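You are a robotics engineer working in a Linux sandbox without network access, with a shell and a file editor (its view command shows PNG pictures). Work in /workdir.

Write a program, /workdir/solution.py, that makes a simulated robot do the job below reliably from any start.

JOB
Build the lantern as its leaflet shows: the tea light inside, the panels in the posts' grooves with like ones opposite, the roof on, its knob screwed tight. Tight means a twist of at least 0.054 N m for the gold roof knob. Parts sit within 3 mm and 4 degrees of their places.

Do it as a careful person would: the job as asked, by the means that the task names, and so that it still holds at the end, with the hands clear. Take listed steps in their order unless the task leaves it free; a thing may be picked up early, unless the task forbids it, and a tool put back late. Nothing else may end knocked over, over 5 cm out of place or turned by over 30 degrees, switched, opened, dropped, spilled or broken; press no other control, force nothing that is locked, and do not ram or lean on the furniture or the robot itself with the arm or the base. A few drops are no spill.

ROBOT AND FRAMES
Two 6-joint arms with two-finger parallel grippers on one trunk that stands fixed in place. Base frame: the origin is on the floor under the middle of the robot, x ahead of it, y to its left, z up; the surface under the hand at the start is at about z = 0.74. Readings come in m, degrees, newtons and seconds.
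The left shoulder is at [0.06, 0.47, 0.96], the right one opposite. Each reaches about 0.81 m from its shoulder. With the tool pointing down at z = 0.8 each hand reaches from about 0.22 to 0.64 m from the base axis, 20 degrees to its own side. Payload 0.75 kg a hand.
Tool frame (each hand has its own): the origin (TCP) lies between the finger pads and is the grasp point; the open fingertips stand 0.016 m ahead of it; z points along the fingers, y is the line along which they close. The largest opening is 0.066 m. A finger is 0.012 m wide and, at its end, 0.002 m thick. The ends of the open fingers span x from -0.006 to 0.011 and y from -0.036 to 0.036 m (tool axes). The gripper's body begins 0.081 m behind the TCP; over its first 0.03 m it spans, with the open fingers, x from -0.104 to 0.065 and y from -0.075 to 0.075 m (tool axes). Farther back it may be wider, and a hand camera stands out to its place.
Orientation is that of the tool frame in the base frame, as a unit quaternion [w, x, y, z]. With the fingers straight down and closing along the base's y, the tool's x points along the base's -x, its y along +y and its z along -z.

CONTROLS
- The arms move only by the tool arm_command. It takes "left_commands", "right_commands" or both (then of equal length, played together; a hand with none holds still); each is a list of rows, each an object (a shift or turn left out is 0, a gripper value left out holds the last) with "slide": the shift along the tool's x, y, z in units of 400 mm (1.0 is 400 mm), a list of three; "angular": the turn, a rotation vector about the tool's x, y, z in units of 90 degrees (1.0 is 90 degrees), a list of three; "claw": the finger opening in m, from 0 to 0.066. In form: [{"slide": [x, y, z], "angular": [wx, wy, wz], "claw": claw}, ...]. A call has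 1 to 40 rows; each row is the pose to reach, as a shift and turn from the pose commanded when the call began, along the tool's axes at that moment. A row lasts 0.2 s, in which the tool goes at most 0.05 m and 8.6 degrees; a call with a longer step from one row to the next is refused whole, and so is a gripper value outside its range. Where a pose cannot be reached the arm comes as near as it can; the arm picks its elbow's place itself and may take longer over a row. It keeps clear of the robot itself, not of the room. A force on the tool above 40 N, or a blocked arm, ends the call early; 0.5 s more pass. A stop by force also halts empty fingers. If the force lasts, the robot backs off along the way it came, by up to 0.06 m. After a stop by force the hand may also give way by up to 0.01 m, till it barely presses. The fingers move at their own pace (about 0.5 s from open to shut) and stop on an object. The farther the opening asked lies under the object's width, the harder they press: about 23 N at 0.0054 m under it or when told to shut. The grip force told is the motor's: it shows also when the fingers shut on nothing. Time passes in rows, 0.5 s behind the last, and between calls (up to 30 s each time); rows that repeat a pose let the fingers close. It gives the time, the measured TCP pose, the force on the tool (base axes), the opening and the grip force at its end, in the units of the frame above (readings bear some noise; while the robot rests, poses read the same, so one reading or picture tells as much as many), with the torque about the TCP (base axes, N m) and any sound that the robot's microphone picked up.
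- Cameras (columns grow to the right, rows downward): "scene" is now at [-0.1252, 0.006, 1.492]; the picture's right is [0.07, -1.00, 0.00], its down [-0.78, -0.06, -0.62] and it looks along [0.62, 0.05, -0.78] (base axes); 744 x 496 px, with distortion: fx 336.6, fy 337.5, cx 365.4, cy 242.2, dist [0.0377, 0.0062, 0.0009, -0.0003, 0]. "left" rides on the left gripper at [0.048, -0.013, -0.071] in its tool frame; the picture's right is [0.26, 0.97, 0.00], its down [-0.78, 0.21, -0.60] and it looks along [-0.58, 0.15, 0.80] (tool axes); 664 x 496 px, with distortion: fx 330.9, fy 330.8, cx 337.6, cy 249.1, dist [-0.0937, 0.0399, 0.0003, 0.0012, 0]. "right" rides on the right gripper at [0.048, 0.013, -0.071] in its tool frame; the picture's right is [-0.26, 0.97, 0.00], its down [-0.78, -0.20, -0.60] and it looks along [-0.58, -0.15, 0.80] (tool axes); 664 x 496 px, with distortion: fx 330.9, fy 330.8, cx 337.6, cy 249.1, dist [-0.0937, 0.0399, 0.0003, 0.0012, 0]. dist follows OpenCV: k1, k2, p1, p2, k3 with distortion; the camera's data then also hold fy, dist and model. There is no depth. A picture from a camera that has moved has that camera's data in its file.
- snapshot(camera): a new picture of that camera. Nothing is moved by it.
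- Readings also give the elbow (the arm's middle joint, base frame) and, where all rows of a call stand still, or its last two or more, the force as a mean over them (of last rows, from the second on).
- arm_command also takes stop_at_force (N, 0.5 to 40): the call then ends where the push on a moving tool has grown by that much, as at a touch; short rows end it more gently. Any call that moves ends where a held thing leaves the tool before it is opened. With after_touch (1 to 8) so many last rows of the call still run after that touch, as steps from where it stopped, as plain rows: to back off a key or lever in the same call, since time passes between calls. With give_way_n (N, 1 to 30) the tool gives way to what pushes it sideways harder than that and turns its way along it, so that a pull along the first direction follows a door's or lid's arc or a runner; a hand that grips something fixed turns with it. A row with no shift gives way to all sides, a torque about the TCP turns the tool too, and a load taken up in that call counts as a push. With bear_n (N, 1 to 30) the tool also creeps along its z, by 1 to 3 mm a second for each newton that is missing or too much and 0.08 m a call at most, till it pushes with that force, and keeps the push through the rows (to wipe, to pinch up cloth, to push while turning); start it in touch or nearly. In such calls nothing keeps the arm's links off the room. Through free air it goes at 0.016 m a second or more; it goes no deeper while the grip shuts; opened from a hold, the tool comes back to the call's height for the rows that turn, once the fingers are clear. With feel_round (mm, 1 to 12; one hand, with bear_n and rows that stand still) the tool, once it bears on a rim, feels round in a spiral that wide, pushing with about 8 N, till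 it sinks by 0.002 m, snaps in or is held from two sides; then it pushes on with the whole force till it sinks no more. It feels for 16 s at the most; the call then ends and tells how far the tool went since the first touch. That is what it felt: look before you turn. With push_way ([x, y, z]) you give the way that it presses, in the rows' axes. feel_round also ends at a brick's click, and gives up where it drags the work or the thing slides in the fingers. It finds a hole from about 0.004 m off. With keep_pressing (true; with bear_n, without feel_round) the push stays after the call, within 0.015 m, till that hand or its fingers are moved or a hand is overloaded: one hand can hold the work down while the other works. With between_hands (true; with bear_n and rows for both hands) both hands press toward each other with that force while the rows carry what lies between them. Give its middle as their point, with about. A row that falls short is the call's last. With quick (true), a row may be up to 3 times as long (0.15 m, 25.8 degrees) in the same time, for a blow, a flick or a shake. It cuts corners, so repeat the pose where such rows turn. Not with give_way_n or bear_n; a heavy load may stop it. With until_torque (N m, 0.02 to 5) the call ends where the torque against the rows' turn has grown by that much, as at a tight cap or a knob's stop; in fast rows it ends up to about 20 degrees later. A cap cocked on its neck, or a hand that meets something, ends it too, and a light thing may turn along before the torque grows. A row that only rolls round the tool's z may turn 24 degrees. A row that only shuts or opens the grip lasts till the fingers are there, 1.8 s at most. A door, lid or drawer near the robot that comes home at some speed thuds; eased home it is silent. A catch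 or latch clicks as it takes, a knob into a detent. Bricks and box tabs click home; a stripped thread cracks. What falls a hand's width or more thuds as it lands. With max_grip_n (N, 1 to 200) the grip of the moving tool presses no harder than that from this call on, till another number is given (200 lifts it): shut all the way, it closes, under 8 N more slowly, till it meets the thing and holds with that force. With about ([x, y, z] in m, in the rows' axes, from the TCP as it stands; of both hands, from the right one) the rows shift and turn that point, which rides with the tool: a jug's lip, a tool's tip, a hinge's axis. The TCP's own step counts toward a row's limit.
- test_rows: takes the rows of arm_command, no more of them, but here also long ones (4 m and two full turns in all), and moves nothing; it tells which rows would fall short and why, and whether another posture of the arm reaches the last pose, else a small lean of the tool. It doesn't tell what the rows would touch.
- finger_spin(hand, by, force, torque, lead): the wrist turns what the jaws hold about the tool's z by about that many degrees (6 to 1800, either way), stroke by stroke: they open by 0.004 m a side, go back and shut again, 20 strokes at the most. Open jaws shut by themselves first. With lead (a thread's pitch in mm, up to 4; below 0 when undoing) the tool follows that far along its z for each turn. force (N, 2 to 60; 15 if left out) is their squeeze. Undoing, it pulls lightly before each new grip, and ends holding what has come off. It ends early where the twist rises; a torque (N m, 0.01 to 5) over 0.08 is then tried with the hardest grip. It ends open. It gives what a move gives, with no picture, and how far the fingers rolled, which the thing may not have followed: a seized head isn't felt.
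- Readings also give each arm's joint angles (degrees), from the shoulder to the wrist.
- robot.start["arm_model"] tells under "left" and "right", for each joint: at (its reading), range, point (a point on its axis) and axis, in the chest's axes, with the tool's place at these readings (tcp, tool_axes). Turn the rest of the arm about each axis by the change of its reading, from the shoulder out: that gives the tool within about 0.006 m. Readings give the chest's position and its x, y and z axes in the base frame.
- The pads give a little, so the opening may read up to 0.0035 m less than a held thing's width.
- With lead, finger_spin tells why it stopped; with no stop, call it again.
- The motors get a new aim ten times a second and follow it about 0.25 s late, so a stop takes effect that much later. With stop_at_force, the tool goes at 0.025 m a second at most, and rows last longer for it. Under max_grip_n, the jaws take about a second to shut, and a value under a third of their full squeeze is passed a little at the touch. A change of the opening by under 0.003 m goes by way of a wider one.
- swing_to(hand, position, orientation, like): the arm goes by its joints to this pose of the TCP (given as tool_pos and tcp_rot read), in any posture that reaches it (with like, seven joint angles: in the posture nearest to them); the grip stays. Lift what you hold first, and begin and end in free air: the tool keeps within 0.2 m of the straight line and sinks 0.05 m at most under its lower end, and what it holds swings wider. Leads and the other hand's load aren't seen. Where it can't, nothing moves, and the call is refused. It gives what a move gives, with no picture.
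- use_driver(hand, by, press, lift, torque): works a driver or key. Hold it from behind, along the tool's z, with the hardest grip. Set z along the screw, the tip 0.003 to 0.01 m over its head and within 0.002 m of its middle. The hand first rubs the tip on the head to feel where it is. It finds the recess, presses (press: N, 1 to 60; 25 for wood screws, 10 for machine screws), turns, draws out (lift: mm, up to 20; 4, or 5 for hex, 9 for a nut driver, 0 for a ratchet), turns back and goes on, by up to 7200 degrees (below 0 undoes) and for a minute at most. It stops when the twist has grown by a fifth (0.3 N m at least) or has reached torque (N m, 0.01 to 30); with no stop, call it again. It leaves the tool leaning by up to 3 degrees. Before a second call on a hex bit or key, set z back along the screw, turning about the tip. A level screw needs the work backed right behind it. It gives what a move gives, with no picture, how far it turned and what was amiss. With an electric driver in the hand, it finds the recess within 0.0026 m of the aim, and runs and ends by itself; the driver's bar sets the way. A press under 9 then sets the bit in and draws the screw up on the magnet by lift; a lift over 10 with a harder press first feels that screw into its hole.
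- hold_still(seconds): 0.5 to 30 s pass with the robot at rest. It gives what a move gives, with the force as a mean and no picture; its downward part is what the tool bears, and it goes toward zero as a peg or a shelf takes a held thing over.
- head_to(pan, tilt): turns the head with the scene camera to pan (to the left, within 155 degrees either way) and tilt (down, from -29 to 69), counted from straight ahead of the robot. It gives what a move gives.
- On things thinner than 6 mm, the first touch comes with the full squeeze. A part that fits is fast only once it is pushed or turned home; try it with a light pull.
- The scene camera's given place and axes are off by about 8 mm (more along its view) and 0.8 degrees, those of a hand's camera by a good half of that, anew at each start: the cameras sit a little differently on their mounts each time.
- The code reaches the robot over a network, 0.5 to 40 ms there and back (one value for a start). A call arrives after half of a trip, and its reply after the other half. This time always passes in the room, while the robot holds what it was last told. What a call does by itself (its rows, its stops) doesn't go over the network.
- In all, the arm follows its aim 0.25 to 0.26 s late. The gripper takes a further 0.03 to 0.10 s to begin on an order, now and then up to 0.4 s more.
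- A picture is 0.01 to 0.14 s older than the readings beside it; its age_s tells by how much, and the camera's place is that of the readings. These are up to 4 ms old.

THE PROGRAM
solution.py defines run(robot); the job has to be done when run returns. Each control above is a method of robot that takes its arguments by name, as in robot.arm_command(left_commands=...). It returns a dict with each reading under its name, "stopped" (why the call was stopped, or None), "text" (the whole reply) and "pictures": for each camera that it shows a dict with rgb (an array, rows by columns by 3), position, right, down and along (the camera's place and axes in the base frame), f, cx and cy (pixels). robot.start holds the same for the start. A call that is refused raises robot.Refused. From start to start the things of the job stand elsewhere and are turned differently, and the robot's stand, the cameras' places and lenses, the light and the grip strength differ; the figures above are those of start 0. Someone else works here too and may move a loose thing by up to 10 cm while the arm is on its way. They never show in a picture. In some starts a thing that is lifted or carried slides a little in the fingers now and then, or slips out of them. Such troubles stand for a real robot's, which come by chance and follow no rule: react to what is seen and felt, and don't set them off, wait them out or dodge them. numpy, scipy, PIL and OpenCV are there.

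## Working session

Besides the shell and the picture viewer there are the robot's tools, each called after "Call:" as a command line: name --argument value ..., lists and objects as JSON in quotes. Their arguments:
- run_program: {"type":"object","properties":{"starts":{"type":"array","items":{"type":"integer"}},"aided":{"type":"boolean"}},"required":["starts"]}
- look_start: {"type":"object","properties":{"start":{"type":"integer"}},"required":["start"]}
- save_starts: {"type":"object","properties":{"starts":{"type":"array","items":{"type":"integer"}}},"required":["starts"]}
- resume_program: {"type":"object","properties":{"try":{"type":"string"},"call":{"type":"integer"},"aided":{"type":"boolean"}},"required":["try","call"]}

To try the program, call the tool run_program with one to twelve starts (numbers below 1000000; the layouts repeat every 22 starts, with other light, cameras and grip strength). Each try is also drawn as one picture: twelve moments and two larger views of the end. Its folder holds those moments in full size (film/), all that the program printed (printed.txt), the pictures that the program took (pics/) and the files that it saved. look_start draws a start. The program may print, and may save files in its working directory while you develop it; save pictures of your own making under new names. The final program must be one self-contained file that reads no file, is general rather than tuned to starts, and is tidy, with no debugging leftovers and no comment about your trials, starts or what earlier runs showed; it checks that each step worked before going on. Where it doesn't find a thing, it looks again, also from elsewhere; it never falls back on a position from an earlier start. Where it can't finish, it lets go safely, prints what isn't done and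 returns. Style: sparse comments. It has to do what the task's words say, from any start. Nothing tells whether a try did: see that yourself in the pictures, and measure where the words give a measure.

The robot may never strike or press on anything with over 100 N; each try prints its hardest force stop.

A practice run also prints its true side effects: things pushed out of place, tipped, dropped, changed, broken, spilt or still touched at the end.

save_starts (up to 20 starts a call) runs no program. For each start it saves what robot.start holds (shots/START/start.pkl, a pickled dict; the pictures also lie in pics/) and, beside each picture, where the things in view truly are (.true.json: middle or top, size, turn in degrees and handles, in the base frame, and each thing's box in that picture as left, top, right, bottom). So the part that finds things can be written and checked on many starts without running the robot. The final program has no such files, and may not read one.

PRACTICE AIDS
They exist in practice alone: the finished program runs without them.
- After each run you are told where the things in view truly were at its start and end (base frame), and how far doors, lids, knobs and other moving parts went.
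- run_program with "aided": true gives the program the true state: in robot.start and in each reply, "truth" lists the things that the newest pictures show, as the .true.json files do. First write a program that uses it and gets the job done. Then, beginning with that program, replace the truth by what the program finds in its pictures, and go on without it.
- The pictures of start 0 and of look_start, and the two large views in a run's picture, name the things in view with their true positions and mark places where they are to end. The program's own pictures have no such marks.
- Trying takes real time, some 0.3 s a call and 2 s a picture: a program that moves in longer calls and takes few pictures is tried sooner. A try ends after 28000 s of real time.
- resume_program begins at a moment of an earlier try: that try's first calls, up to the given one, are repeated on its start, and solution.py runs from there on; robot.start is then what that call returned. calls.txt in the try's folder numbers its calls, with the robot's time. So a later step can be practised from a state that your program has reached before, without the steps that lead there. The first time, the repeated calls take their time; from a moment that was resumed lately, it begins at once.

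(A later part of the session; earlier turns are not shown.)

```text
truly, at the end (base frame, m): grooved corner post middle [0.441, -0.04, 0.813], turned -180.0 degrees; grooved corner post middle [0.44, 0.044, 0.813], turned 91.0 degrees; grooved corner post middle [0.524, 0.044, 0.813], turned 0.0 degrees; white snowflake panel middle [0.441, 0.001, 0.818], turned -90.0 degrees; red star panel middle [0.483, 0.044, 0.818], turned 180.0 degrees; lantern roof middle [0.484, -0.004, 0.899], turned 32.0 degrees; gold roof knob middle [0.484, -0.004, 0.94], turned -172.0 degrees; red mailer right front ear middle [0.325, 0.595, 0.741], turned to -0.0 degrees (shut 90.0, open 0.0); red mailer right wall top middle [0.41, 0.554, 0.741], turned to 0.0 degrees (shut 90.0, open 0.0); red mailer right outer wall middle [0.41, 0.587, 0.741], turned to -0.0 degrees (shut 90.0, open 0.0); red mailer right inner wall middle [0.41, 0.522, 0.741], turned to 0.0 degrees (shut 90.0, open 0.0); red mailer front wall middle [0.324, 0.71, 0.741], turned to 0.0 degrees (shut 90.0, open 0.0); red mailer middle [0.41, 0.71, 0.741], turned -90.0 degrees; red mailer right back ear middle [0.495, 0.595, 0.741], turned to 0.0 degrees (shut 90.0, open 0.0); address label middle [0.576, 0.46, 0.815], turned -90.0 degrees; red mailer back wall middle [0.496, 0.71, 0.741], turned to -0.0 degrees (shut 90.0, open 0.0)
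truly, parts that move: red mailer right front ear turns from 90 (shut) to 0 (open) degrees: -0 at the start, -0 to -0 on the way, -0 at the end; red mailer right wall top turns from 90 (shut) to 0 (open) degrees: 0 at the start, 0 to 0 on the way, 0 at the end; red mailer right outer wall turns from 90 (shut) to 0 (open) degrees: -0 at the start, -0 to -0 on the way, -0 at the end; red mailer right inner wall turns from 90 (shut) to 0 (open) degrees: 0 at the start, 0 to 0 on the way, 0 at the end; red mailer front wall turns from 90 (shut) to 0 (open) degrees: 0 at the start, 0 to 0 on the way, 0 at the end; red mailer right back ear turns from 90 (shut) to 0 (open) degrees: 0 at the start, 0 to 0 on the way, 0 at the end; red mailer back wall turns from 90 (shut) to 0 (open) degrees: -0 at the start, -0 to -0 on the way, -0 at the end
Trying again: the roof is nowhere to be seen
Trying again: the roof is nowhere to be seen
Trying again: the roof is nowhere to be seen
Trying again: the roof is nowhere to be seen
Trying again: the roof is nowhere to be seen
Trying again: the roof is nowhere to be seen
Trying again: the roof is nowhere to be seen
Trying again: the roof is nowhere to be seen
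Gave up: the roof could not be placed
Not in place: roof, knob

start 214: the program ran to its end; ended at 705 s after 506 calls; force stops 0; side effects: none; picture: runs/045_start214/film.png
truly, at the start (base frame, m): battery tea light middle [0.335, -0.015, 0.771], turned -89.0 degrees; grooved corner post middle [0.36, -0.125, 0.809], turned 0.0 degrees; grooved corner post middle [0.36, -0.175, 0.809], turned 0.0 degrees; grooved corner post middle [0.36, -0.225, 0.809], turned 90.0 degrees; grooved corner post middle [0.36, -0.275, 0.809], turned -90.0 degrees; white snowflake panel middle [0.549, 0.17, 0.8], turned -90.0 degrees; red star panel middle [0.509, -0.25, 0.8], turned -90.0 degrees; white snowflake panel middle [0.549, -0.13, 0.8], turned -90.0 degrees; red star panel middle [0.509, 0.29, 0.8], turned -90.0 degrees; lantern roof middle [0.337, 0.347, 0.781], turned 48.0 degrees; blue project board middle [0.45, 0.02, 0.754], turned -90.0 degrees; lantern base middle [0.49, 0.02, 0.761], turned -90.0 degrees
truly, at the end (base frame, m): grooved corner post middle [0.439, -0.047, 0.813], turned -179.0 degrees; grooved corner post middle [0.439, 0.037, 0.813], turned 90.0 degrees; grooved corner post middle [0.523, 0.037, 0.813], turned -1.0 degrees; white snowflake panel middle [0.439, -0.006, 0.818], turned -90.0 degrees; red star panel middle [0.481, 0.037, 0.818], turned 179.0 degrees; lantern roof middle [0.481, -0.005, 0.892], turned -89.0 degrees; gold roof knob middle [0.481, -0.005, 0.93], turned 104.0 degrees; red mailer right front ear middle [0.325, 0.595, 0.741], turned to -0.0 degrees (shut 90.0, open 0.0); red mailer right wall top middle [0.41, 0.554, 0.741], turned to 0.0 degrees (shut 90.0, open 0.0); red mailer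 right outer wall middle [0.41, 0.587, 0.741], turned to -0.0 degrees (shut 90.0, open 0.0); red mailer right inner wall middle [0.41, 0.522, 0.741], turned to 0.0 degrees (shut 90.0, open 0.0); red mailer front wall middle [0.324, 0.71, 0.741], turned to 0.0 degrees (shut 90.0, open 0.0); red mailer middle [0.41, 0.71, 0.741], turned -90.0 degrees; red mailer right back ear middle [0.495, 0.595, 0.741], turned to 0.0 degrees (shut 90.0, open 0.0); address label middle [0.576, 0.46, 0.815], turned -90.0 degrees; red mailer back wall middle [0.496, 0.71, 0.741], turned to -0.0 degrees (shut 90.0, open 0.0)
truly, parts that move: red mailer right front ear turns from 90 (shut) to 0 (open) degrees: -0 at the start, -0 to -0 on the way, -0 at the end; red mailer right wall top turns from 90 (shut) to 0 (open) degrees: 0 at the start, 0 to 0 on the way, 0 at the end; red mailer right outer wall turns from 90 (shut) to 0 (open) degrees: -0 at the start, -0 to -0 on the way, -0 at the end; red mailer right inner wall turns from 90 (shut) to 0 (open) degrees: 0 at the start, 0 to 0 on the way, 0 at the end; red mailer front wall turns from 90 (shut) to 0 (open) degrees: 0 at the start, 0 to 0 on the way, 0 at the end; red mailer right back ear turns from 90 (shut) to 0 (open) degrees: 0 at the start, 0 to 0 on the way, 0 at the end; red mailer back wall turns from 90 (shut) to 0 (open) degrees: -0 at the start, -0 to -0 on the way, -0 at the end
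The lantern is built.

start 215: the program ran to its end; ended at 649 s after 471 calls; force stops 0; side effects: none; picture: runs/045_start215/film.png
truly, at the start (base frame, m): battery tea light middle [0.425, 0.099, 0.771], turned -102.0 degrees; grooved corner post middle [0.36, -0.175, 0.809], turned 0.0 degrees; grooved corner post middle [0.36, -0.225, 0.809], turned 0.0 degrees; grooved corner post middle [0.36, -0.275, 0.809], turned 90.0 degrees; grooved corner post middle [0.36, -0.325, 0.809], turned -90.0 degrees; white snowflake panel middle [0.549, 0.12, 0.8], turned -90.0 degrees; red star panel middle [0.509, -0.3, 0.8], turned -90.0 degrees; white snowflake panel middle [0.549, -0.18, 0.8], turned -90.0 degrees; red star panel middle [0.509, 0.24, 0.8], turned -90.0 degrees; lantern roof middle [0.33, 0.261, 0.781], turned -79.0 degrees; gold roof knob middle [0.465, -0.37, 0.767], turned 176.0 degrees; blue project board middle [0.45, -0.03, 0.754], turned -90.0 degrees; lantern base middle [0.49, -0.03, 0.761], turned -90.0 degrees; lantern leaflet middle [0.778, 0.042, 0.873], turned -93.0 degrees
truly, at the end (base frame, m): grooved corner post middle [0.433, -0.089, 0.813], turned 179.0 degrees; grooved corner post middle [0.434, -0.005, 0.813], turned 89.0 degrees; grooved corner post middle [0.518, -0.006, 0.813], turned -1.0 degrees; white snowflake panel middle [0.434, -0.048, 0.818], turned -91.0 degrees; red star panel middle [0.477, -0.006, 0.818], turned 179.0 degrees; lantern roof middle [0.476, -0.047, 0.892], turned 180.0 degrees; gold roof knob middle [0.476, -0.047, 0.93], turned -67.0 degrees; red mailer right front ear middle [0.325, 0.545, 0.741], turned to -0.0 degrees (shut 90.0, open 0.0); red mailer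 front wall middle [0.324, 0.66, 0.741], turned to 0.0 degrees (shut 90.0, open 0.0); red mailer right outer wall middle [0.41, 0.537, 0.741], turned to -0.0 degrees (shut 90.0, open 0.0); red mailer right wall top middle [0.41, 0.504, 0.741], turned to 0.0 degrees (shut 90.0, open 0.0); red mailer right inner wall middle [0.41, 0.472, 0.741], turned to 0.0 degrees (shut 90.0, open 0.0); red mailer middle [0.41, 0.66, 0.741], turned -90.0 degrees; red mailer right back ear middle [0.494, 0.545, 0.741], turned to 0.0 degrees (shut 90.0, open 0.0); red mailer left front ear middle [0.325, 0.775, 0.741], turned to -0.0 degrees (shut 90.0, open 0.0); red mailer back wall middle [0.496, 0.66, 0.741], turned to -0.0 degrees (shut 90.0, open 0.0)
truly, parts that move: red mailer right front ear turns from 90 (shut) to 0 (open) degrees: -0 at the start, -0 to -0 on the way, -0 at the end; red mailer front wall turns from 90 (shut) to 0 (open) degrees: 0 at the start, 0 to 0 on the way, 0 at the end; red mailer right outer wall turns from 90 (shut) to 0 (open) degrees: -0 at the start, -0 to -0 on the way, -0 at the end; red mailer right wall top turns from 90 (shut) to 0 (open) degrees: 0 at the start, 0 to 0 on the way, 0 at the end; red mailer right inner wall turns from 90 (shut) to 0 (open) degrees: 0 at the start, 0 to 0 on the way, 0 at the end; red mailer right back ear turns from 90 (shut) to 0 (open) degrees: 0 at the start, 0 to 0 on the way, 0 at the end; red mailer left front ear turns from 90 (shut) to 0 (open) degrees: -0 at the start, -0 to -0 on the way, -0 at the end; red mailer back wall turns from 90 (shut) to 0 (open) degrees: -0 at the start, -0 to -0 on the way, -0 at the end
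The lantern is built.

start 216: the program ran to its end; ended at 723 s after 533 calls; force stops 0; side effects: none; picture: runs/045_start216/film.png
truly, at the start (base frame, m): battery tea light middle [0.392, 0.03, 0.771], turned 93.0 degrees; grooved corner post middle [0.41, -0.175, 0.809], turned 0.0 degrees; grooved corner post middle [0.41, -0.225, 0.809], turned 0.0 degrees; grooved corner post middle [0.41, -0.275, 0.809], turned 90.0 degrees; grooved corner post middle [0.41, -0.325, 0.809], turned -90.0 degrees; white snowflake panel middle [0.599, 0.12, 0.8], turned -90.0 degrees; red star panel middle [0.559, -0.3, 0.8], turned -90.0 degrees; white snowflake panel middle [0.599, -0.18, 0.8], turned -90.0 degrees; red star panel middle [0.559, 0.24, 0.8], turned -90.0 degrees; lantern roof middle [0.362, 0.289, 0.78], turned -90.0 degrees; gold roof knob middle [0.489, 0.156, 0.767], turned -71.0 degrees; blue project board middle [0.5, -0.03, 0.754], turned -90.0 degrees; lantern base middle [0.54, -0.03, 0.761], turned -90.0 degrees
truly, at the end (base frame, m): grooved corner post middle [0.492, -0.08, 0.813], turned 179.0 degrees; grooved corner post middle [0.493, 0.004, 0.813], turned 90.0 degrees; grooved corner post middle [0.577, 0.003, 0.813], turned 1.0 degrees; white snowflake panel middle [0.492, -0.039, 0.818], turned -90.0 degrees; red star panel middle [0.534, 0.003, 0.818], turned 180.0 degrees; lantern roof middle [0.534, -0.039, 0.892], turned 91.0 degrees; gold roof knob middle [0.534, -0.039, 0.93], turned 17.0 degrees; red mailer right front ear middle [0.375, 0.545, 0.741], turned to -0.0 degrees (shut 90.0, open 0.0); red mailer front wall middle [0.374, 0.66, 0.741], turned to 0.0 degrees (shut 90.0, open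 0.0); red mailer right outer wall middle [0.46, 0.537, 0.741], turned to -0.0 degrees (shut 90.0, open 0.0); red mailer right wall top middle [0.46, 0.504, 0.741], turned to 0.0 degrees (shut 90.0, open 0.0); red mailer right inner wall middle [0.46, 0.472, 0.741], turned to 0.0 degrees (shut 90.0, open 0.0); red mailer middle [0.46, 0.66, 0.741], turned -90.0 degrees; red mailer left front ear middle [0.375, 0.775, 0.741], turned to -0.0 degrees (shut 90.0, open 0.0); red mailer right back ear middle [0.545, 0.545, 0.741], turned to 0.0 degrees (shut 90.0, open 0.0); red mailer back wall middle [0.546, 0.66, 0.741], turned to -0.0 degrees (shut 90.0, open 0.0)
truly, parts that move: red mailer right front ear turns from 90 (shut) to 0 (open) degrees: -0 at the start, -0 to -0 on the way, -0 at the end; red mailer front wall turns from 90 (shut) to 0 (open) degrees: 0 at the start, 0 to 0 on the way, 0 at the end; red mailer right outer wall turns from 90 (shut) to 0 (open) degrees: -0 at the start, -0 to -0 on the way, -0 at the end; red mailer right wall top turns from 90 (shut) to 0 (open) degrees: 0 at the start, 0 to 0 on the way, 0 at the end; red mailer right inner wall turns from 90 (shut) to 0 (open) degrees: 0 at the start, 0 to 0 on the way, 0 at the end; red mailer right back ear turns from 90 (shut) to 0 (open) degrees: 0 at the start, 0 to 0 on the way, 0 at the end; red mailer left front ear turns from 90 (shut) to 0 (open) degrees: -0 at the start, -0 to -0 on the way, -0 at the end; red mailer back wall turns from 90 (shut) to 0 (open) degrees: -0 at the start, -0 to -0 on the way, -0 at the end
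The lantern is built.

start 217: the program ran to its end; ended at 769 s after 570 calls; force stops 0; side effects: none; picture: runs/045_start217/film.png
truly, at the start (base frame, m): battery tea light middle [0.328, 0.004, 0.771], turned -46.0 degrees; grooved corner post middle [0.31, -0.225, 0.809], turned 0.0 degrees; grooved corner post middle [0.31, -0.275, 0.809], turned 0.0 degrees; grooved corner post middle [0.31, -0.325, 0.809], turned 90.0 degrees; grooved corner post middle [0.31, -0.375, 0.809], turned -90.0 degrees; white snowflake panel middle [0.499, 0.07, 0.8], turned -90.0 degrees; red star panel middle [0.459, -0.35, 0.8], turned -90.0 degrees; white snowflake panel middle [0.499, -0.23, 0.8], turned -90.0 degrees; red star panel middle [0.459, 0.19, 0.8], turned -90.0 degrees; lantern roof middle [0.375, 0.13, 0.781], turned 162.0 degrees; gold roof knob middle [0.407, -0.205, 0.767], turned 93.0 degrees; lantern base middle [0.44, -0.08, 0.761], turned -90.0 degrees; blue project board middle [0.4, -0.08, 0.754], turned -90.0 degrees; lantern leaflet middle [0.726, -0.081, 0.873], turned -90.0 degrees; address label middle [0.526, 0.36, 0.815], turned -90.0 degrees
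truly, at the end (base frame, m): grooved corner post middle [0.387, -0.138, 0.813], turned -180.0 degrees; grooved corner post middle [0.388, -0.054, 0.813], turned 90.0 degrees; grooved corner post middle [0.472, -0.055, 0.813], turned 0.0 degrees; white snowflake panel middle [0.387, -0.097, 0.818], turned -91.0 degrees; red star panel middle [0.43, -0.054, 0.818], turned 179.0 degrees; lantern roof middle [0.43, -0.097, 0.892], turned 90.0 degrees; gold roof knob middle [0.43, -0.097, 0.93], turned -68.0 degrees; red mailer front wall middle [0.274, 0.61, 0.741], turned to 0.0 degrees (shut 90.0, open 0.0); red mailer right front ear middle [0.275, 0.495, 0.741], turned to -0.0 degrees (shut 90.0, open 0.0); red mailer middle [0.36, 0.61, 0.741], turned -90.0 degrees; red mailer right outer wall middle [0.36, 0.487, 0.741], turned to -0.0 degrees (shut 90.0, open 0.0); red mailer right wall top middle [0.36, 0.454, 0.741], turned to 0.0 degrees (shut 90.0, open 0.0); red mailer right inner wall middle [0.36, 0.422, 0.741], turned to 0.0 degrees (shut 90.0, open 0.0); red mailer back wall middle [0.446, 0.61, 0.741], turned to -0.0 degrees (shut 90.0, open 0.0); red mailer left front ear middle [0.275, 0.725, 0.741], turned to -0.0 degrees (shut 90.0, open 0.0); red mailer right back ear middle [0.445, 0.495, 0.741], turned to 0.0 degrees (shut 90.0, open 0.0)
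truly, parts that move: red mailer front wall turns from 90 (shut) to 0 (open) degrees: 0 at the start, 0 to 0 on the way, 0 at the end; red mailer right front ear turns from 90 (shut) to 0 (open) degrees: -0 at the start, -0 to -0 on the way, -0 at the end; red mailer right outer wall turns from 90 (shut) to 0 (open) degrees: -0 at the start, -0 to -0 on the way, -0 at the end; red mailer right wall top turns from 90 (shut) to 0 (open) degrees: 0 at the start, 0 to 0 on the way, 0 at the end; red mailer right inner wall turns from 90 (shut) to 0 (open) degrees: 0 at the start, 0 to 0 on the way, 0 at the end; red mailer right back ear turns from 90 (shut) to 0 (open) degrees: 0 at the start, 0 to 0 on the way, 0 at the end; red mailer back wall turns from 90 (shut) to 0 (open) degrees: -0 at the start, -0 to -0 on the way, -0 at the end; red mailer left front ear turns from 90 (shut) to 0 (open) degrees: -0 at the start, -0 to -0 on the way, -0 at the end
The lantern is built.

start 218: the program ran to its end; ended at 711 s after 518 calls; force stops 0; side effects: none; picture: runs/045_start218/film.png
truly, at the start (base frame, m): battery tea light middle [0.545, -0.238, 0.771], turned 97.0 degrees; grooved corner post middle [0.41, -0.275, 0.809], turned 0.0 degrees; grooved corner post middle [0.41, -0.325, 0.809], turned 0.0 degrees; grooved corner post middle [0.41, -0.375, 0.809], turned 90.0 degrees; grooved corner post middle [0.41, -0.425, 0.809], turned -90.0 degrees; white snowflake panel middle [0.599, 0.02, 0.8], turned -90.0 degrees; red star panel middle [0.559, -0.4, 0.8], turned -90.0 degrees; white snowflake panel middle [0.599, -0.28, 0.8], turned -90.0 degrees; red star panel middle [0.559, 0.14, 0.8], turned -90.0 degrees; lantern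 roof middle [0.436, 0.212, 0.781], turned 115.0 degrees; gold roof knob middle [0.511, -0.419, 0.767], turned -143.0 degrees; blue project board middle [0.5, -0.13, 0.754], turned -90.0 degrees; lantern base middle [0.54, -0.13, 0.761], turned -90.0 degrees
truly, at the end (base frame, m): grooved corner post middle [0.488, -0.189, 0.813], turned -179.0 degrees; grooved corner post middle [0.488, -0.104, 0.813], turned 90.0 degrees; grooved corner post middle [0.572, -0.104, 0.813], turned -1.0 degrees; white snowflake panel middle [0.488, -0.147, 0.818], turned -90.0 degrees; red star panel middle [0.53, -0.104, 0.818], turned 180.0 degrees; lantern roof middle [0.53, -0.147, 0.892], turned 91.0 degrees; gold roof knob middle [0.53, -0.147, 0.93], turned -24.0 degrees; red mailer front wall middle [0.374, 0.56, 0.741], turned to 0.0 degrees (shut 90.0, open 0.0); red mailer left front ear middle [0.375, 0.675, 0.741], turned to -0.0 degrees (shut 90.0, open 0.0); red mailer right front ear middle [0.375, 0.445, 0.741], turned to -0.0 degrees (shut 90.0, open 0.0); red mailer middle [0.46, 0.56, 0.741], turned -90.0 degrees; red mailer left outer wall middle [0.46, 0.683, 0.741], turned to -0.0 degrees (shut 90.0, open 0.0); red mailer right outer wall middle [0.46, 0.437, 0.741], turned to -0.0 degrees (shut 90.0, open 0.0); red mailer left wall top middle [0.46, 0.716, 0.741], turned to 0.0 degrees (shut 90.0, open 0.0); red mailer right wall top middle [0.46, 0.404, 0.741], turned to 0.0 degrees (shut 90.0, open 0.0); red mailer left inner wall middle [0.46, 0.748, 0.741], turned to 0.0 degrees (shut 90.0, open 0.0)
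truly, parts that move: red mailer front wall turns from 90 (shut) to 0 (open) degrees: 0 at the start, 0 to 0 on the way, 0 at the end; red mailer right front ear turns from 90 (shut) to 0 (open) degrees: -0 at the start, -0 to -0 on the way, -0 at the end; red mailer left front ear turns from 90 (shut) to 0 (open) degrees: -0 at the start, -0 to -0 on the way, -0 at the end; red mailer right outer wall turns from 90 (shut) to 0 (open) degrees: -0 at the start, -0 to -0 on the way, -0 at the end; red mailer right inner wall turns from 90 (shut) to 0 (open) degrees: 0 at the start, 0 to 0 on the way, 0 at the end; red mailer right wall top turns from 90 (shut) to 0 (open) degrees: 0 at the start, 0 to 0 on the way, 0 at the end; red mailer right back ear turns from 90 (shut) to 0 (open) degrees: 0 at the start, 0 to 0 on the way, 0 at the end; red mailer left outer wall turns from 90 (shut) to 0 (open) degrees: -0 at the start, -0 to -0 on the way, -0 at the end
The lantern is built.

start 219: the program ran to its end; ended at 756 s after 535 calls; force stops 0; side effects: none; picture: runs/045_start219/film.png
truly, at the start (base frame, m): battery tea light middle [0.52, 0.399, 0.771], turned -64.0 degrees; grooved corner post middle [0.31, -0.075, 0.809], turned 0.0 degrees; grooved corner post middle [0.31, -0.125, 0.809], turned 0.0 degrees; grooved corner post middle [0.31, -0.175, 0.809], turned 90.0 degrees; grooved corner post middle [0.31, -0.225, 0.809], turned -90.0 degrees; white snowflake panel middle [0.499, 0.22, 0.8], turned -90.0 degrees; red star panel middle [0.459, -0.2, 0.8], turned -90.0 degrees; white snowflake panel middle [0.499, -0.08, 0.8], turned -90.0 degrees; red star panel middle [0.459, 0.34, 0.8], turned -90.0 degrees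; lantern roof middle [0.376, 0.377, 0.781], turned 100.0 degrees; gold roof knob middle [0.509, -0.231, 0.767], turned -104.0 degrees; lantern base middle [0.44, 0.07, 0.761], turned -90.0 degrees; blue project board middle [0.4, 0.07, 0.754], turned -90.0 degrees; lantern leaflet middle [0.725, 0.121, 0.873], turned -101.0 degrees
truly, at the end (base frame, m): grooved corner post middle [0.391, 0.015, 0.813], turned 179.0 degrees; grooved corner post middle [0.391, 0.099, 0.813], turned 90.0 degrees; grooved corner post middle [0.475, 0.099, 0.813], turned 0.0 degrees; white snowflake panel middle [0.391, 0.056, 0.818], turned -91.0 degrees; red star panel middle [0.434, 0.099, 0.818], turned -180.0 degrees; lantern roof middle [0.433, 0.056, 0.892], turned 0.0 degrees; gold roof knob middle [0.433, 0.056, 0.93], turned 17.0 degrees; red mailer right inner wall middle [0.36, 0.572, 0.741], turned to 0.0 degrees (shut 90.0, open 0.0); red mailer right wall top middle [0.36, 0.604, 0.741], turned to 0.0 degrees (shut 90.0, open 0.0); red mailer right front ear middle [0.275, 0.645, 0.741], turned to -0.0 degrees (shut 90.0, open 0.0); red mailer right outer wall middle [0.36, 0.637, 0.741], turned to -0.0 degrees (shut 90.0, open 0.0); address label middle [0.525, 0.51, 0.815], turned -90.0 degrees; red mailer right back ear middle [0.444, 0.645, 0.741], turned to 0.0 degrees (shut 90.0, open 0.0); red mailer front wall middle [0.274, 0.76, 0.741], turned to 0.0 degrees (shut 90.0, open 0.0); red mailer middle [0.36, 0.76, 0.741], turned -90.0 degrees; label feeder middle [0.566, 0.51, 0.777], turned -90.0 degrees
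truly, parts that move: red mailer right inner wall turns from 90 (shut) to 0 (open) degrees: 0 at the start, 0 to 0 on the way, 0 at the end; red mailer right wall top turns from 90 (shut) to 0 (open) degrees: 0 at the start, 0 to 0 on the way, 0 at the end; red mailer right front ear turns from 90 (shut) to 0 (open) degrees: -0 at the start, -0 to -0 on the way, -0 at the end; red mailer right outer wall turns from 90 (shut) to 0 (open) degrees: -0 at the start, -0 to -0 on the way, -0 at the end; red mailer right back ear turns from 90 (shut) to 0 (open) degrees: 0 at the start, 0 to 0 on the way, 0 at the end; red mailer right lid wing turns from 90 (shut) to 0 (open) degrees: 0 at the start, 0 to 0 on the way, 0 at the end; red mailer front wall turns from 90 (shut) to 0 (open) degrees: 0 at the start, 0 to 0 on the way, 0 at the end
Trying again: the panel is not in its place
The lantern is built.

start 220: the program ran to its end; ended at 734 s after 546 calls; force stops 0; side effects: none; picture: runs/045_start220/film.png
truly, at the start (base frame, m): battery tea light middle [0.46, -0.081, 0.771], turned 3.0 degrees; grooved corner post middle [0.41, -0.125, 0.809], turned 0.0 degrees; grooved corner post middle [0.41, -0.175, 0.809], turned 0.0 degrees; grooved corner post middle [0.41, -0.225, 0.809], turned 90.0 degrees; grooved corner post middle [0.41, -0.275, 0.809], turned -90.0 degrees; white snowflake panel middle [0.599, 0.17, 0.8], turned -90.0 degrees; red star panel middle [0.559, -0.25, 0.8], turned -90.0 degrees; white snowflake panel middle [0.599, -0.13, 0.8], turned -90.0 degrees; red star panel middle [0.559, 0.29, 0.8], turned -90.0 degrees; lantern roof middle [0.403, 0.241, 0.781], turned -149.0 degrees; gold roof knob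 middle [0.356, 0.063, 0.767], turned -175.0 degrees; blue project board middle [0.5, 0.02, 0.754], turned -90.0 degrees; lantern base middle [0.54, 0.02, 0.761], turned -90.0 degrees
truly, at the end (base frame, m): grooved corner post middle [0.489, -0.044, 0.813], turned -179.0 degrees; grooved corner post middle [0.489, 0.04, 0.813], turned 91.0 degrees; grooved corner post middle [0.573, 0.04, 0.813], turned 1.0 degrees; white snowflake panel middle [0.489, -0.003, 0.818], turned -90.0 degrees; red star panel middle [0.532, 0.04, 0.818], turned 180.0 degrees; lantern roof middle [0.531, -0.002, 0.892], turned 91.0 degrees; gold roof knob middle [0.531, -0.002, 0.93], turned -75.0 degrees; red mailer right front ear middle [0.375, 0.595, 0.741], turned to -0.0 degrees (shut 90.0, open 0.0); red mailer right wall top middle [0.46, 0.554, 0.741], turned to 0.0 degrees (shut 90.0, open 0.0); red mailer right outer wall middle [0.46, 0.587, 0.741], turned to -0.0 degrees (shut 90.0, open 0.0); red mailer front wall middle [0.374, 0.71, 0.741], turned to 0.0 degrees (shut 90.0, open 0.0); red mailer right inner wall middle [0.46, 0.522, 0.741], turned to 0.0 degrees (shut 90.0, open 0.0); red mailer middle [0.46, 0.71, 0.741], turned -90.0 degrees; red mailer right back ear middle [0.545, 0.595, 0.741], turned to 0.0 degrees (shut 90.0, open 0.0); red mailer left front ear middle [0.375, 0.825, 0.741], turned to -0.0 degrees (shut 90.0, open 0.0); address label middle [0.626, 0.46, 0.815], turned -90.0 degrees
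truly, parts that move: red mailer right front ear turns from 90 (shut) to 0 (open) degrees: -0 at the start, -0 to -0 on the way, -0 at the end; red mailer right wall top turns from 90 (shut) to 0 (open) degrees: 0 at the start, 0 to 0 on the way, 0 at the end; red mailer right outer wall turns from 90 (shut) to 0 (open) degrees: -0 at the start, -0 to -0 on the way, -0 at the end; red mailer right inner wall turns from 90 (shut) to 0 (open) degrees: 0 at the start, 0 to 0 on the way, 0 at the end; red mailer front wall turns from 90 (shut) to 0 (open) degrees: 0 at the start, 0 to 0 on the way, 0 at the end; red mailer right back ear turns from 90 (shut) to 0 (open) degrees: 0 at the start, 0 to 0 on the way, 0 at the end; red mailer left front ear turns from 90 (shut) to 0 (open) degrees: -0 at the start, -0 to -0 on the way, -0 at the end
The lantern is built.

start 221: the program ran to its end; ended at 798 s after 586 calls; force stops 0; side effects: none; picture: runs/045_start221/film.png
truly, at the start (base frame, m): battery tea light middle [0.426, 0.222, 0.771], turned 3.0 degrees; grooved corner post middle [0.31, -0.125, 0.809], turned 0.0 degrees; grooved corner post middle [0.31, -0.175, 0.809], turned 0.0 degrees; grooved corner post middle [0.31, -0.225, 0.809], turned 90.0 degrees; grooved corner post middle [0.31, -0.275, 0.809], turned -90.0 degrees; white snowflake panel middle [0.499, 0.17, 0.8], turned -90.0 degrees; red star panel middle [0.459, -0.25, 0.8], turned -90.0 degrees; white snowflake panel middle [0.499, -0.13, 0.8], turned -90.0 degrees; red star panel middle [0.459, 0.29, 0.8], turned -90.0 degrees; lantern roof middle [0.334, 0.23, 0.781], turned -87.0 degrees; gold roof knob middle [0.558, 0.13, 0.767], turned -53.0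 degrees; lantern base middle [0.44, 0.02, 0.761], turned -90.0 degrees; blue project board middle [0.4, 0.02, 0.754], turned -90.0 degrees; address label middle [0.526, 0.46, 0.815], turned -90.0 degrees
truly, at the end (base frame, m): grooved corner post middle [0.388, -0.042, 0.813], turned 180.0 degrees; grooved corner post middle [0.388, 0.042, 0.813], turned 91.0 degrees; grooved corner post middle [0.472, 0.042, 0.813], turned 1.0 degrees; white snowflake panel middle [0.388, 0.0, 0.818], turned -90.0 degrees; red star panel middle [0.431, 0.043, 0.818], turned 180.0 degrees; lantern roof middle [0.43, 0.0, 0.892], turned -179.0 degrees; gold roof knob middle [0.43, 0.0, 0.93], turned 18.0 degrees; red mailer right front ear middle [0.275, 0.595, 0.741], turned to -0.0 degrees (shut 90.0, open 0.0); red mailer right wall top middle [0.36, 0.554, 0.741], turned to 0.0 degrees (shut 90.0, open 0.0); red mailer right outer wall middle [0.36, 0.587, 0.741], turned to -0.0 degrees (shut 90.0, open 0.0); red mailer right inner wall middle [0.36, 0.522, 0.741], turned to 0.0 degrees (shut 90.0, open 0.0); red mailer front wall middle [0.274, 0.71, 0.741], turned to 0.0 degrees (shut 90.0, open 0.0); red mailer right back ear middle [0.445, 0.595, 0.741], turned to 0.0 degrees (shut 90.0, open 0.0); red mailer middle [0.36, 0.71, 0.741], turned -90.0 degrees; address label middle [0.526, 0.46, 0.815], turned -90.0 degrees; red mailer back wall middle [0.446, 0.71, 0.741], turned to -0.0 degrees (shut 90.0, open 0.0)
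truly, parts that move: red mailer right front ear turns from 90 (shut) to 0 (open) degrees: -0 at the start, -0 to -0 on the way, -0 at the end; red mailer right wall top turns from 90 (shut) to 0 (open) degrees: 0 at the start, 0 to 0 on the way, 0 at the end; red mailer right outer wall turns from 90 (shut) to 0 (open) degrees: -0 at the start, -0 to -0 on the way, -0 at the end; red mailer right inner wall turns from 90 (shut) to 0 (open) degrees: 0 at the start, 0 to 0 on the way, 0 at the end; red mailer front wall turns from 90 (shut) to 0 (open) degrees: 0 at the start, 0 to 0 on the way, 0 at the end; red mailer right back ear turns from 90 (shut) to 0 (open) degrees: 0 at the start, 0 to 0 on the way, 0 at the end; red mailer back wall turns from 90 (shut) to 0 (open) degrees: -0 at the start, -0 to -0 on the way, -0 at the end
The lantern is built.
```

```bash
cd /workdir; ls; ls runs | tail -30; ls runs/045_start213 runs/045_start213/pics | head -150; cat runs/045_start213/printed.txt
```

```text
dev
dev_backup_a
dev_backup_b
pics
runs
shots
solution.py
start0
042_start207
042_start208
042_start209
043_start132
043_start133
043_start134
043_start135
043_start136
043_start137
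043_start138
043_start139
043_start140
043_start141
043_start142
043_start143
044_start112
044_start145
044_start147
045_start210
045_start211
045_start212
045_start213
045_start214
045_start215
045_start216
045_start217
045_start218
045_start219
045_start220
045_start221
runs/045_start213:
calls.txt
film
film.png
pics
printed.txt
solution.py

runs/045_start213/pics:
000_left.json
000_left.png
000_right.json
000_right.png
000_scene.json
000_scene.png
004_scene.json
004_scene.png
006_left.json
006_left.png
009_left.json
009_left.png
011_left.json
011_left.png
014_left.json
014_left.png
018_right.json
018_right.png
021_right.json
021_right.png
023_right.json
023_right.png
026_right.json
026_right.png
029_right.json
029_right.png
033_left.json
033_left.png
040_left.json
040_left.png
043_left.json
043_left.png
054_left.json
054_left.png
057_left.json
057_left.png
064_left.json
064_left.png
067_left.json
067_left.png
078_left.json
078_left.png
081_left.json
081_left.png
083_right.json
083_right.png
104_scene.json
104_scene.png
108_right.json
108_right.png
116_right.json
116_right.png
119_right.json
119_right.png
126_right.json
126_right.png
139_right.json
139_right.png
142_right.json
142_right.png
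150_right.json
150_right.png
153_right.json
153_right.png
164_right.json
164_right.png
174_right.json
174_right.png
178_right.json
178_right.png
184_right.json
184_right.png
186_right.json
186_right.png
198_right.json
198_right.png
206_right.json
206_right.png
208_right.json
208_right.png
216_right.json
216_right.png
219_right.json
219_right.png
228_right.json
228_right.png
235_right.json
235_right.png
246_right.json
246_right.png
253_right.json
253_right.png
260_right.json
260_right.png
280_right.json
280_right.png
283_right.json
283_right.png
290_right.json
290_right.png
292_right.json
292_right.png
303_right.json
303_right.png
312_right.json
312_right.png
314_right.json
314_right.png
320_right.json
320_right.png
322_right.json
322_right.png
325_right.json
325_right.png
334_right.json
334_right.png
345_right.json
345_right.png
347_right.json
347_right.png
356_right.json
356_right.png
358_right.json
358_right.png
361_right.json
361_right.png
363_right.json
363_right.png
374_right.json
374_right.png
376_right.json
376_right.png
383_right.json
383_right.png
386_right.json
386_right.png
389_right.json
389_right.png
391_right.json
391_right.png
403_right.json
Trying again: the roof is nowhere to be seen
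Trying again: the roof is nowhere to be seen
Trying again: the roof is nowhere to be seen
Trying again: the roof is nowhere to be seen
Trying again: the roof is nowhere to be seen
Trying again: the roof is nowhere to be seen
Trying again: the roof is nowhere to be seen
Trying again: the roof is nowhere to be seen
Gave up: the roof could not be placed
Not in place: roof, knob
```

```bash
cd /workdir/dev; wc -l p*.py; cat p7_job.py
```

```text
  461 p1_core.py
  238 p2_parts.py
  218 p3_plan.py
  108 p4_rig.py
  118 p5_find.py
  457 p6_build.py
  247 p7_job.py
   16 pl.py
 1863 total


# ---------------------------------------------------------------- the lantern

LIGHT_SEAT, POST_SEAT, PANEL_SEAT, POST_TOP, ROOF_SEAT = 0.012, 0.005, 0.018, 0.118, 0.1115
KNOB_SEAT, STUD_TOP, KNOB_WAIST = 0.0505, 0.0585, 0.0165
WIND, TWIST = 120.0, 0.1
RESTING_ROOF = play((1, 1, 1), (0.8, 0.8, 1.2))


class Builder(Handler):
    def fit_part(self, part, goals, mouth, spread):
        """Fetches a part and seats it at one of the goals, which are given in the base's frame."""
        if self.held is not part:
            if part.seated(part.T):
                return
            self.use(self.right)
            self.pick(part, [self.base @ T for T in goals], mouth + 0.028)
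        goal = min(goals, key=lambda T: np.abs(self.base @ T - part.goal).max())

        def on_base(pic):
            self.base = self.refit(BASE, self.base, play((0, 0, 0.3), (0.4, 0.4, 0)), pic, BASE)
            return self.base @ goal

        def in_grooves(pic):
            T, mouths = self.base @ goal, []
            for side in (-1, 1):
                post = min(self.posts, key=lambda p: np.linalg.norm(p.T[:3, 3] - moved(T, (0, 0.042 * side, 0))))
                seen = self.refit(POST, post.T, play((0.4, 0.4, 1), (0.4, 0.4, 0)), pic, post)
                mouths.append(min(moved(seen, [(-0.0065, 0, 0.113), (0, -0.0065, 0.113)]), key=lambda p: np.linalg.norm(p - T[:3, 3])))
            x, y, _ = mouths[1] - mouths[0]
            return upright(np.r_[np.mean(mouths, 0)[:2], T[2, 3]], math.degrees(math.atan2(-x, y)))

        T = part.seat = self.base @ goal
        if part in self.panels:
            part.seat = self.insert(T, mouth, in_grooves, T[:3, :2].T / [[0.0006], [0.001]])
        else:
            part.seat = self.insert(T, mouth, on_base, LEVEL / 0.0006)
        self.let_go(part.width + 0.012)
        fit = Fit(part.shape, part.seat, spread, [self.look(self.arm)], self.things(part))
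        note("check", part.name, gap(part.seat, fit.T) * U6, fit.support, fit.seen)
        part.T, part.play = fit.T, spread
        if merit(fit) < 0.4 or not part.seated(fit.T):
            raise Trouble("the " + part.name + " is not in its place")

    def vacant(self, goals):
        taken = np.array([part.T[:2, 3] for part in self.parts if part.done] + [(1, 1)])
        return [T for T in goals if np.linalg.norm(taken - (self.base @ T)[:2, 3], axis=1).min() > 0.01]

    def put_light(self, light):
        self.fit_part(light, light.turns(pose(UP * LIGHT_SEAT)), BASE_TOP - LIGHT_SEAT, play((4, 4, 0), (1.5, 1.5, 2)))

    def put_post(self, post):
        goals = [upright(np.r_[0.042 * corner, POST_SEAT], 90 * k) for k, corner in enumerate(CORNERS)]
        self.fit_part(post, self.vacant(goals), BASE_TOP - POST_SEAT, play((1.5, 1.5, 2), (0.5, 0.5, 4)))

    def put_panel(self, panel):
        yaw = 0 if panel.shape is PANELS["white"] else 90
        goals = [upright((0, 0, 0), yaw + turn) @ pose((0.042, 0, PANEL_SEAT)) for turn in (0, 180)]
        self.fit_part(panel, [T for goal in self.vacant(goals) for T in panel.turns(goal)], POST_TOP - PANEL_SEAT,
                      play((1, 1.5, 1), (1, 1, 4)))

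    def put_roof(self, roof):
        self.fit_part(roof, roof.turns(pose(UP * ROOF_SEAT)), POST_TOP - ROOF_SEAT, play((2, 2, 2), (2, 2, 3)))

    # ---- the knob

    def wound_back(self, point, target):
        """The upright tool pose, with the wrist wound back for a stroke, that has a point of the tool at the target."""
        arm, yaw = self.right, 0.0
        for _ in range(2):
            T = pose(target - hand_axes(yaw) @ point, hand_axes(yaw))
            yaw += wrap(arm.solve(T)[0][5] + WIND)
        return pose(target - hand_axes(yaw) @ point, hand_axes(yaw))

    def start_thread(self, knob):
        """Sets the knob on the stud and turns it until a light pull lifts the roof along."""
        arm, roof = self.right, self.roof
        if not self.held:
            self.use(arm)
            self.pick(knob, knob.turns(roof.T @ pose(STUD_TOP * UP)), 0.02, SCREWING_GRIPS, slack=0.0005)

        def above(height):
            return self.wound_back(self.hold[:3, 3], moved(roof.T, (STUD_TOP + height) * UP))

        self.travel(arm, arm.solve(above(0.025))[0])
        for _ in range(8):
            for _ in range(2):
                roof.T = self.refit(ROOF, roof.T, RESTING_ROOF, self.track(), roof)
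                if np.linalg.norm((above(0.006) - arm.tool())[:3, 3] / [0.0006, 0.0006, 0.002]) > 1:
                    self.hover(arm, above(0.006), self.hold[:3, 3], LEVEL / 0.0005)
            note("knob hold", self.hold[:3, 3] * 1e3, tilt_of(self.hold))
            self.glide(arm, above(-0.003), 0.003, free=False)
            note("  on stud", moved(inv(roof.T), self.carried()[:3, 3]) * 1e3, arm.force.round())
            self.roll(arm, WIND)
            note("  turned", moved(inv(roof.T), self.carried()[:3, 3]) * 1e3, arm.force.round())
            self.lift(arm, 0.004, 0.002, free=False)
            pulled = self.refit(ROOF, shifted(roof.T, 0.002 * UP), play((1, 1, 1), (0.8, 0.8, 2.5)), self.track(), roof)
            height = moved(inv(pulled), self.carried()[:3, 3])[2]
            note("  pulled", moved(inv(roof.T), self.carried()[:3, 3]) * 1e3, height * 1e3, arm.force.round())
            if height < STUD_TOP - 0.0007:
                self.lift(arm, roof.T[2, 3] - pulled[2, 3] - 0.001, 0.002, free=False)
                self.follow(arm, [arm.q], free=False)
                knob.T, self.held, self.knob_height = roof.T @ pose(height * UP), None, height
                return
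            self.lift(arm, 0.008, 0.004, free=False)
            self.roll(arm, -WIND)
        raise Trouble("the knob's thread does not take")

    def tighten(self, roof):
        """Turns the knob down stroke by stroke, centring on it anew each time, until it lies on the roof and resists twice."""
        arm, knob, pad, stops = self.right, self.knob, PAD * UP, 0
        knob.T = None
        self.put_roof(roof)
        knob.T = roof.T @ pose(self.knob_height * UP)
        if np.linalg.norm(moved(arm.tool(), pad) - knob.T[:3, 3]) > 0.025:
            self.travel(self.use(arm), arm.solve(self.wound_back(pad, moved(knob.T, 0.05 * UP)))[0], knob.opening)
        for _ in range(18):
            self.grip(arm, knob.opening)
            self.roll(arm, -WIND)
            pic = self.look(arm)
            roof.T = self.refit(ROOF, roof.T, RESTING_ROOF, pic, roof)
            fit = Fit(KNOB, roof.T @ pose(self.knob_height * UP), play((0, 0, 0), (0.5, 0.5, 2)), [pic], self.things(knob))
            if merit(fit) < 0.45 or not roof.seated(roof.T, 1 if stops > 1 else 1.5):
                raise Trouble("the roof has shifted")
            knob.T, self.knob_height, target = fit.T, moved(inv(roof.T), fit.T[:3, 3])[2], moved(fit.T, KNOB_WAIST * UP)
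            note("stroke", self.knob_height * 1e3, (target - moved(arm.tool(), pad)) * 1e3, fit.support, gap(roof.seat, roof.T) * U6)
            if stops > 1 and self.knob_height < KNOB_SEAT + 0.001:
                return self.lift(arm, 0.05)
            if np.linalg.norm((target - moved(arm.tool(), pad)) / [0.0007, 0.0007, 0.0025]) > 1:
                self.hover(arm, self.wound_back(pad, target), pad, LEVEL / 0.0006)
            self.follow(arm, [arm.q], free=False)
            self.grip(arm, 0)
            if not knob.fills(arm.width):
                raise Trouble("the knob was not gripped")
            stops = stops + 1 if self.wring(arm, WIND, 6.1 if self.knob_height < KNOB_SEAT + 0.0013 else 16) else 0
            note("  spun", stops, (target - moved(arm.tool(), pad)) * 1e3, arm.q[5], arm.width * 1e3)
        raise Trouble("the knob does not come down tight")

    def wring(self, arm, angle, step):
        """Rolls the wrist toward this reading and tells whether the twist stopped it."""
        try:
            self.roll(arm, angle, step, until_torque=TWIST)
        except Trouble as trouble:
            if "torque" not in str(trouble):
                raise
            return True
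        return False

    # ---- the whole job

    def persist(self, part, step):
        """Tries a step again after each mishap; a loose part that is out of reach is first moved."""
        mishap, awkward = part.T is None, False
        for _ in range(8):
            try:
                if mishap:
                    self.recover(part)
                    mishap = False
                if awkward:
                    self.bring_near(part)
                    self.slide_board(self.work_place())
                    awkward = False
                return step(part)
            except OutOfReach:
                note("TROUBLE", "out of reach", part.name)
                if awkward or part not in self.loose or step in (self.set_aside, self.bring_near):
                    raise
                awkward = True
            except self.mishaps as trouble:
                note("TROUBLE", trouble)
                print("Trying again:", trouble)
                mishap = True
        raise Trouble("the " + part.name + " could not be placed")

    def prepare(self):
        """Moves loose parts that lie awkwardly, and slides the board to the work place."""
        goals = self.light.turns(self.base @ pose(UP * LIGHT_SEAT))
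        for step, part in itertools.product((self.set_aside, self.bring_near), self.loose):
            if self.hinders_slide(part) or part is self.light and not self.fetchable(part, goals):
                with contextlib.suppress(OutOfReach):
                    self.persist(part, step)
        self.slide_board(self.work_place())

    def steps(self):
        panels = sorted(self.panels, key=lambda panel: panel.shape is PANELS["red"])
        return [(self.light, self.put_light), *((post, self.put_post) for post in self.posts),
                *((panel, self.put_panel) for panel in panels), (self.roof, self.put_roof)]

    def place(self, part, step):
        self.persist(part, step)
        part.done = True
        if part in self.posts:
            part.T = upright(np.r_[part.T[:2, 3], POST_SEAT], yaw_of(part.T))

    def build(self):
        self.survey()
        mark(self, "survey")
        self.prepare()
        mark(self, "in")
        for part, step in self.steps():
            self.place(part, step)
            mark(self, part.name.split()[-1] + str(sum(p.done for p in self.parts)))
        self.screw_on()

    def screw_on(self):
        self.persist(self.knob, self.start_thread)
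        self.roof.done = False
        self.persist(self.roof, self.tighten)
        self.roof.done = self.knob.done = True
        mark(self, "knob11")

    def put_back(self):
        if self.held:
            self.set_down(self.held.origin)

    def free_hand(self):
        self.let_go(self.arm.width + 0.016)

    def move_back(self):
        self.slide_board(shifted(self.home, [-0.008, -0.012, 0]))

    def rest(self):
        self.park(self.arm, self.other(self.arm))

    def attempt(self, step):
        """Runs a step and tells whether it went through."""
        try:
            step()
            return True
        except Exception as trouble:
            note("STOPPED", step.__name__, trouble)
            print("Gave up:", trouble)
            return False


def run(robot):
    builder = Builder(robot)
    if not builder.attempt(builder.build) and builder.way_in is not None:
        builder.attempt(builder.put_back)
        builder.attempt(builder.free_hand)
    undone = [part.name for part in builder.parts if not part.done]
    if builder.way_in is not None:
        undone += ["project board"] * (not builder.attempt(builder.move_back))
        builder.attempt(builder.rest)
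    mark(builder, "back")
    print("Not in place: " + ", ".join(undone) if undone else "The lantern is built.")
```

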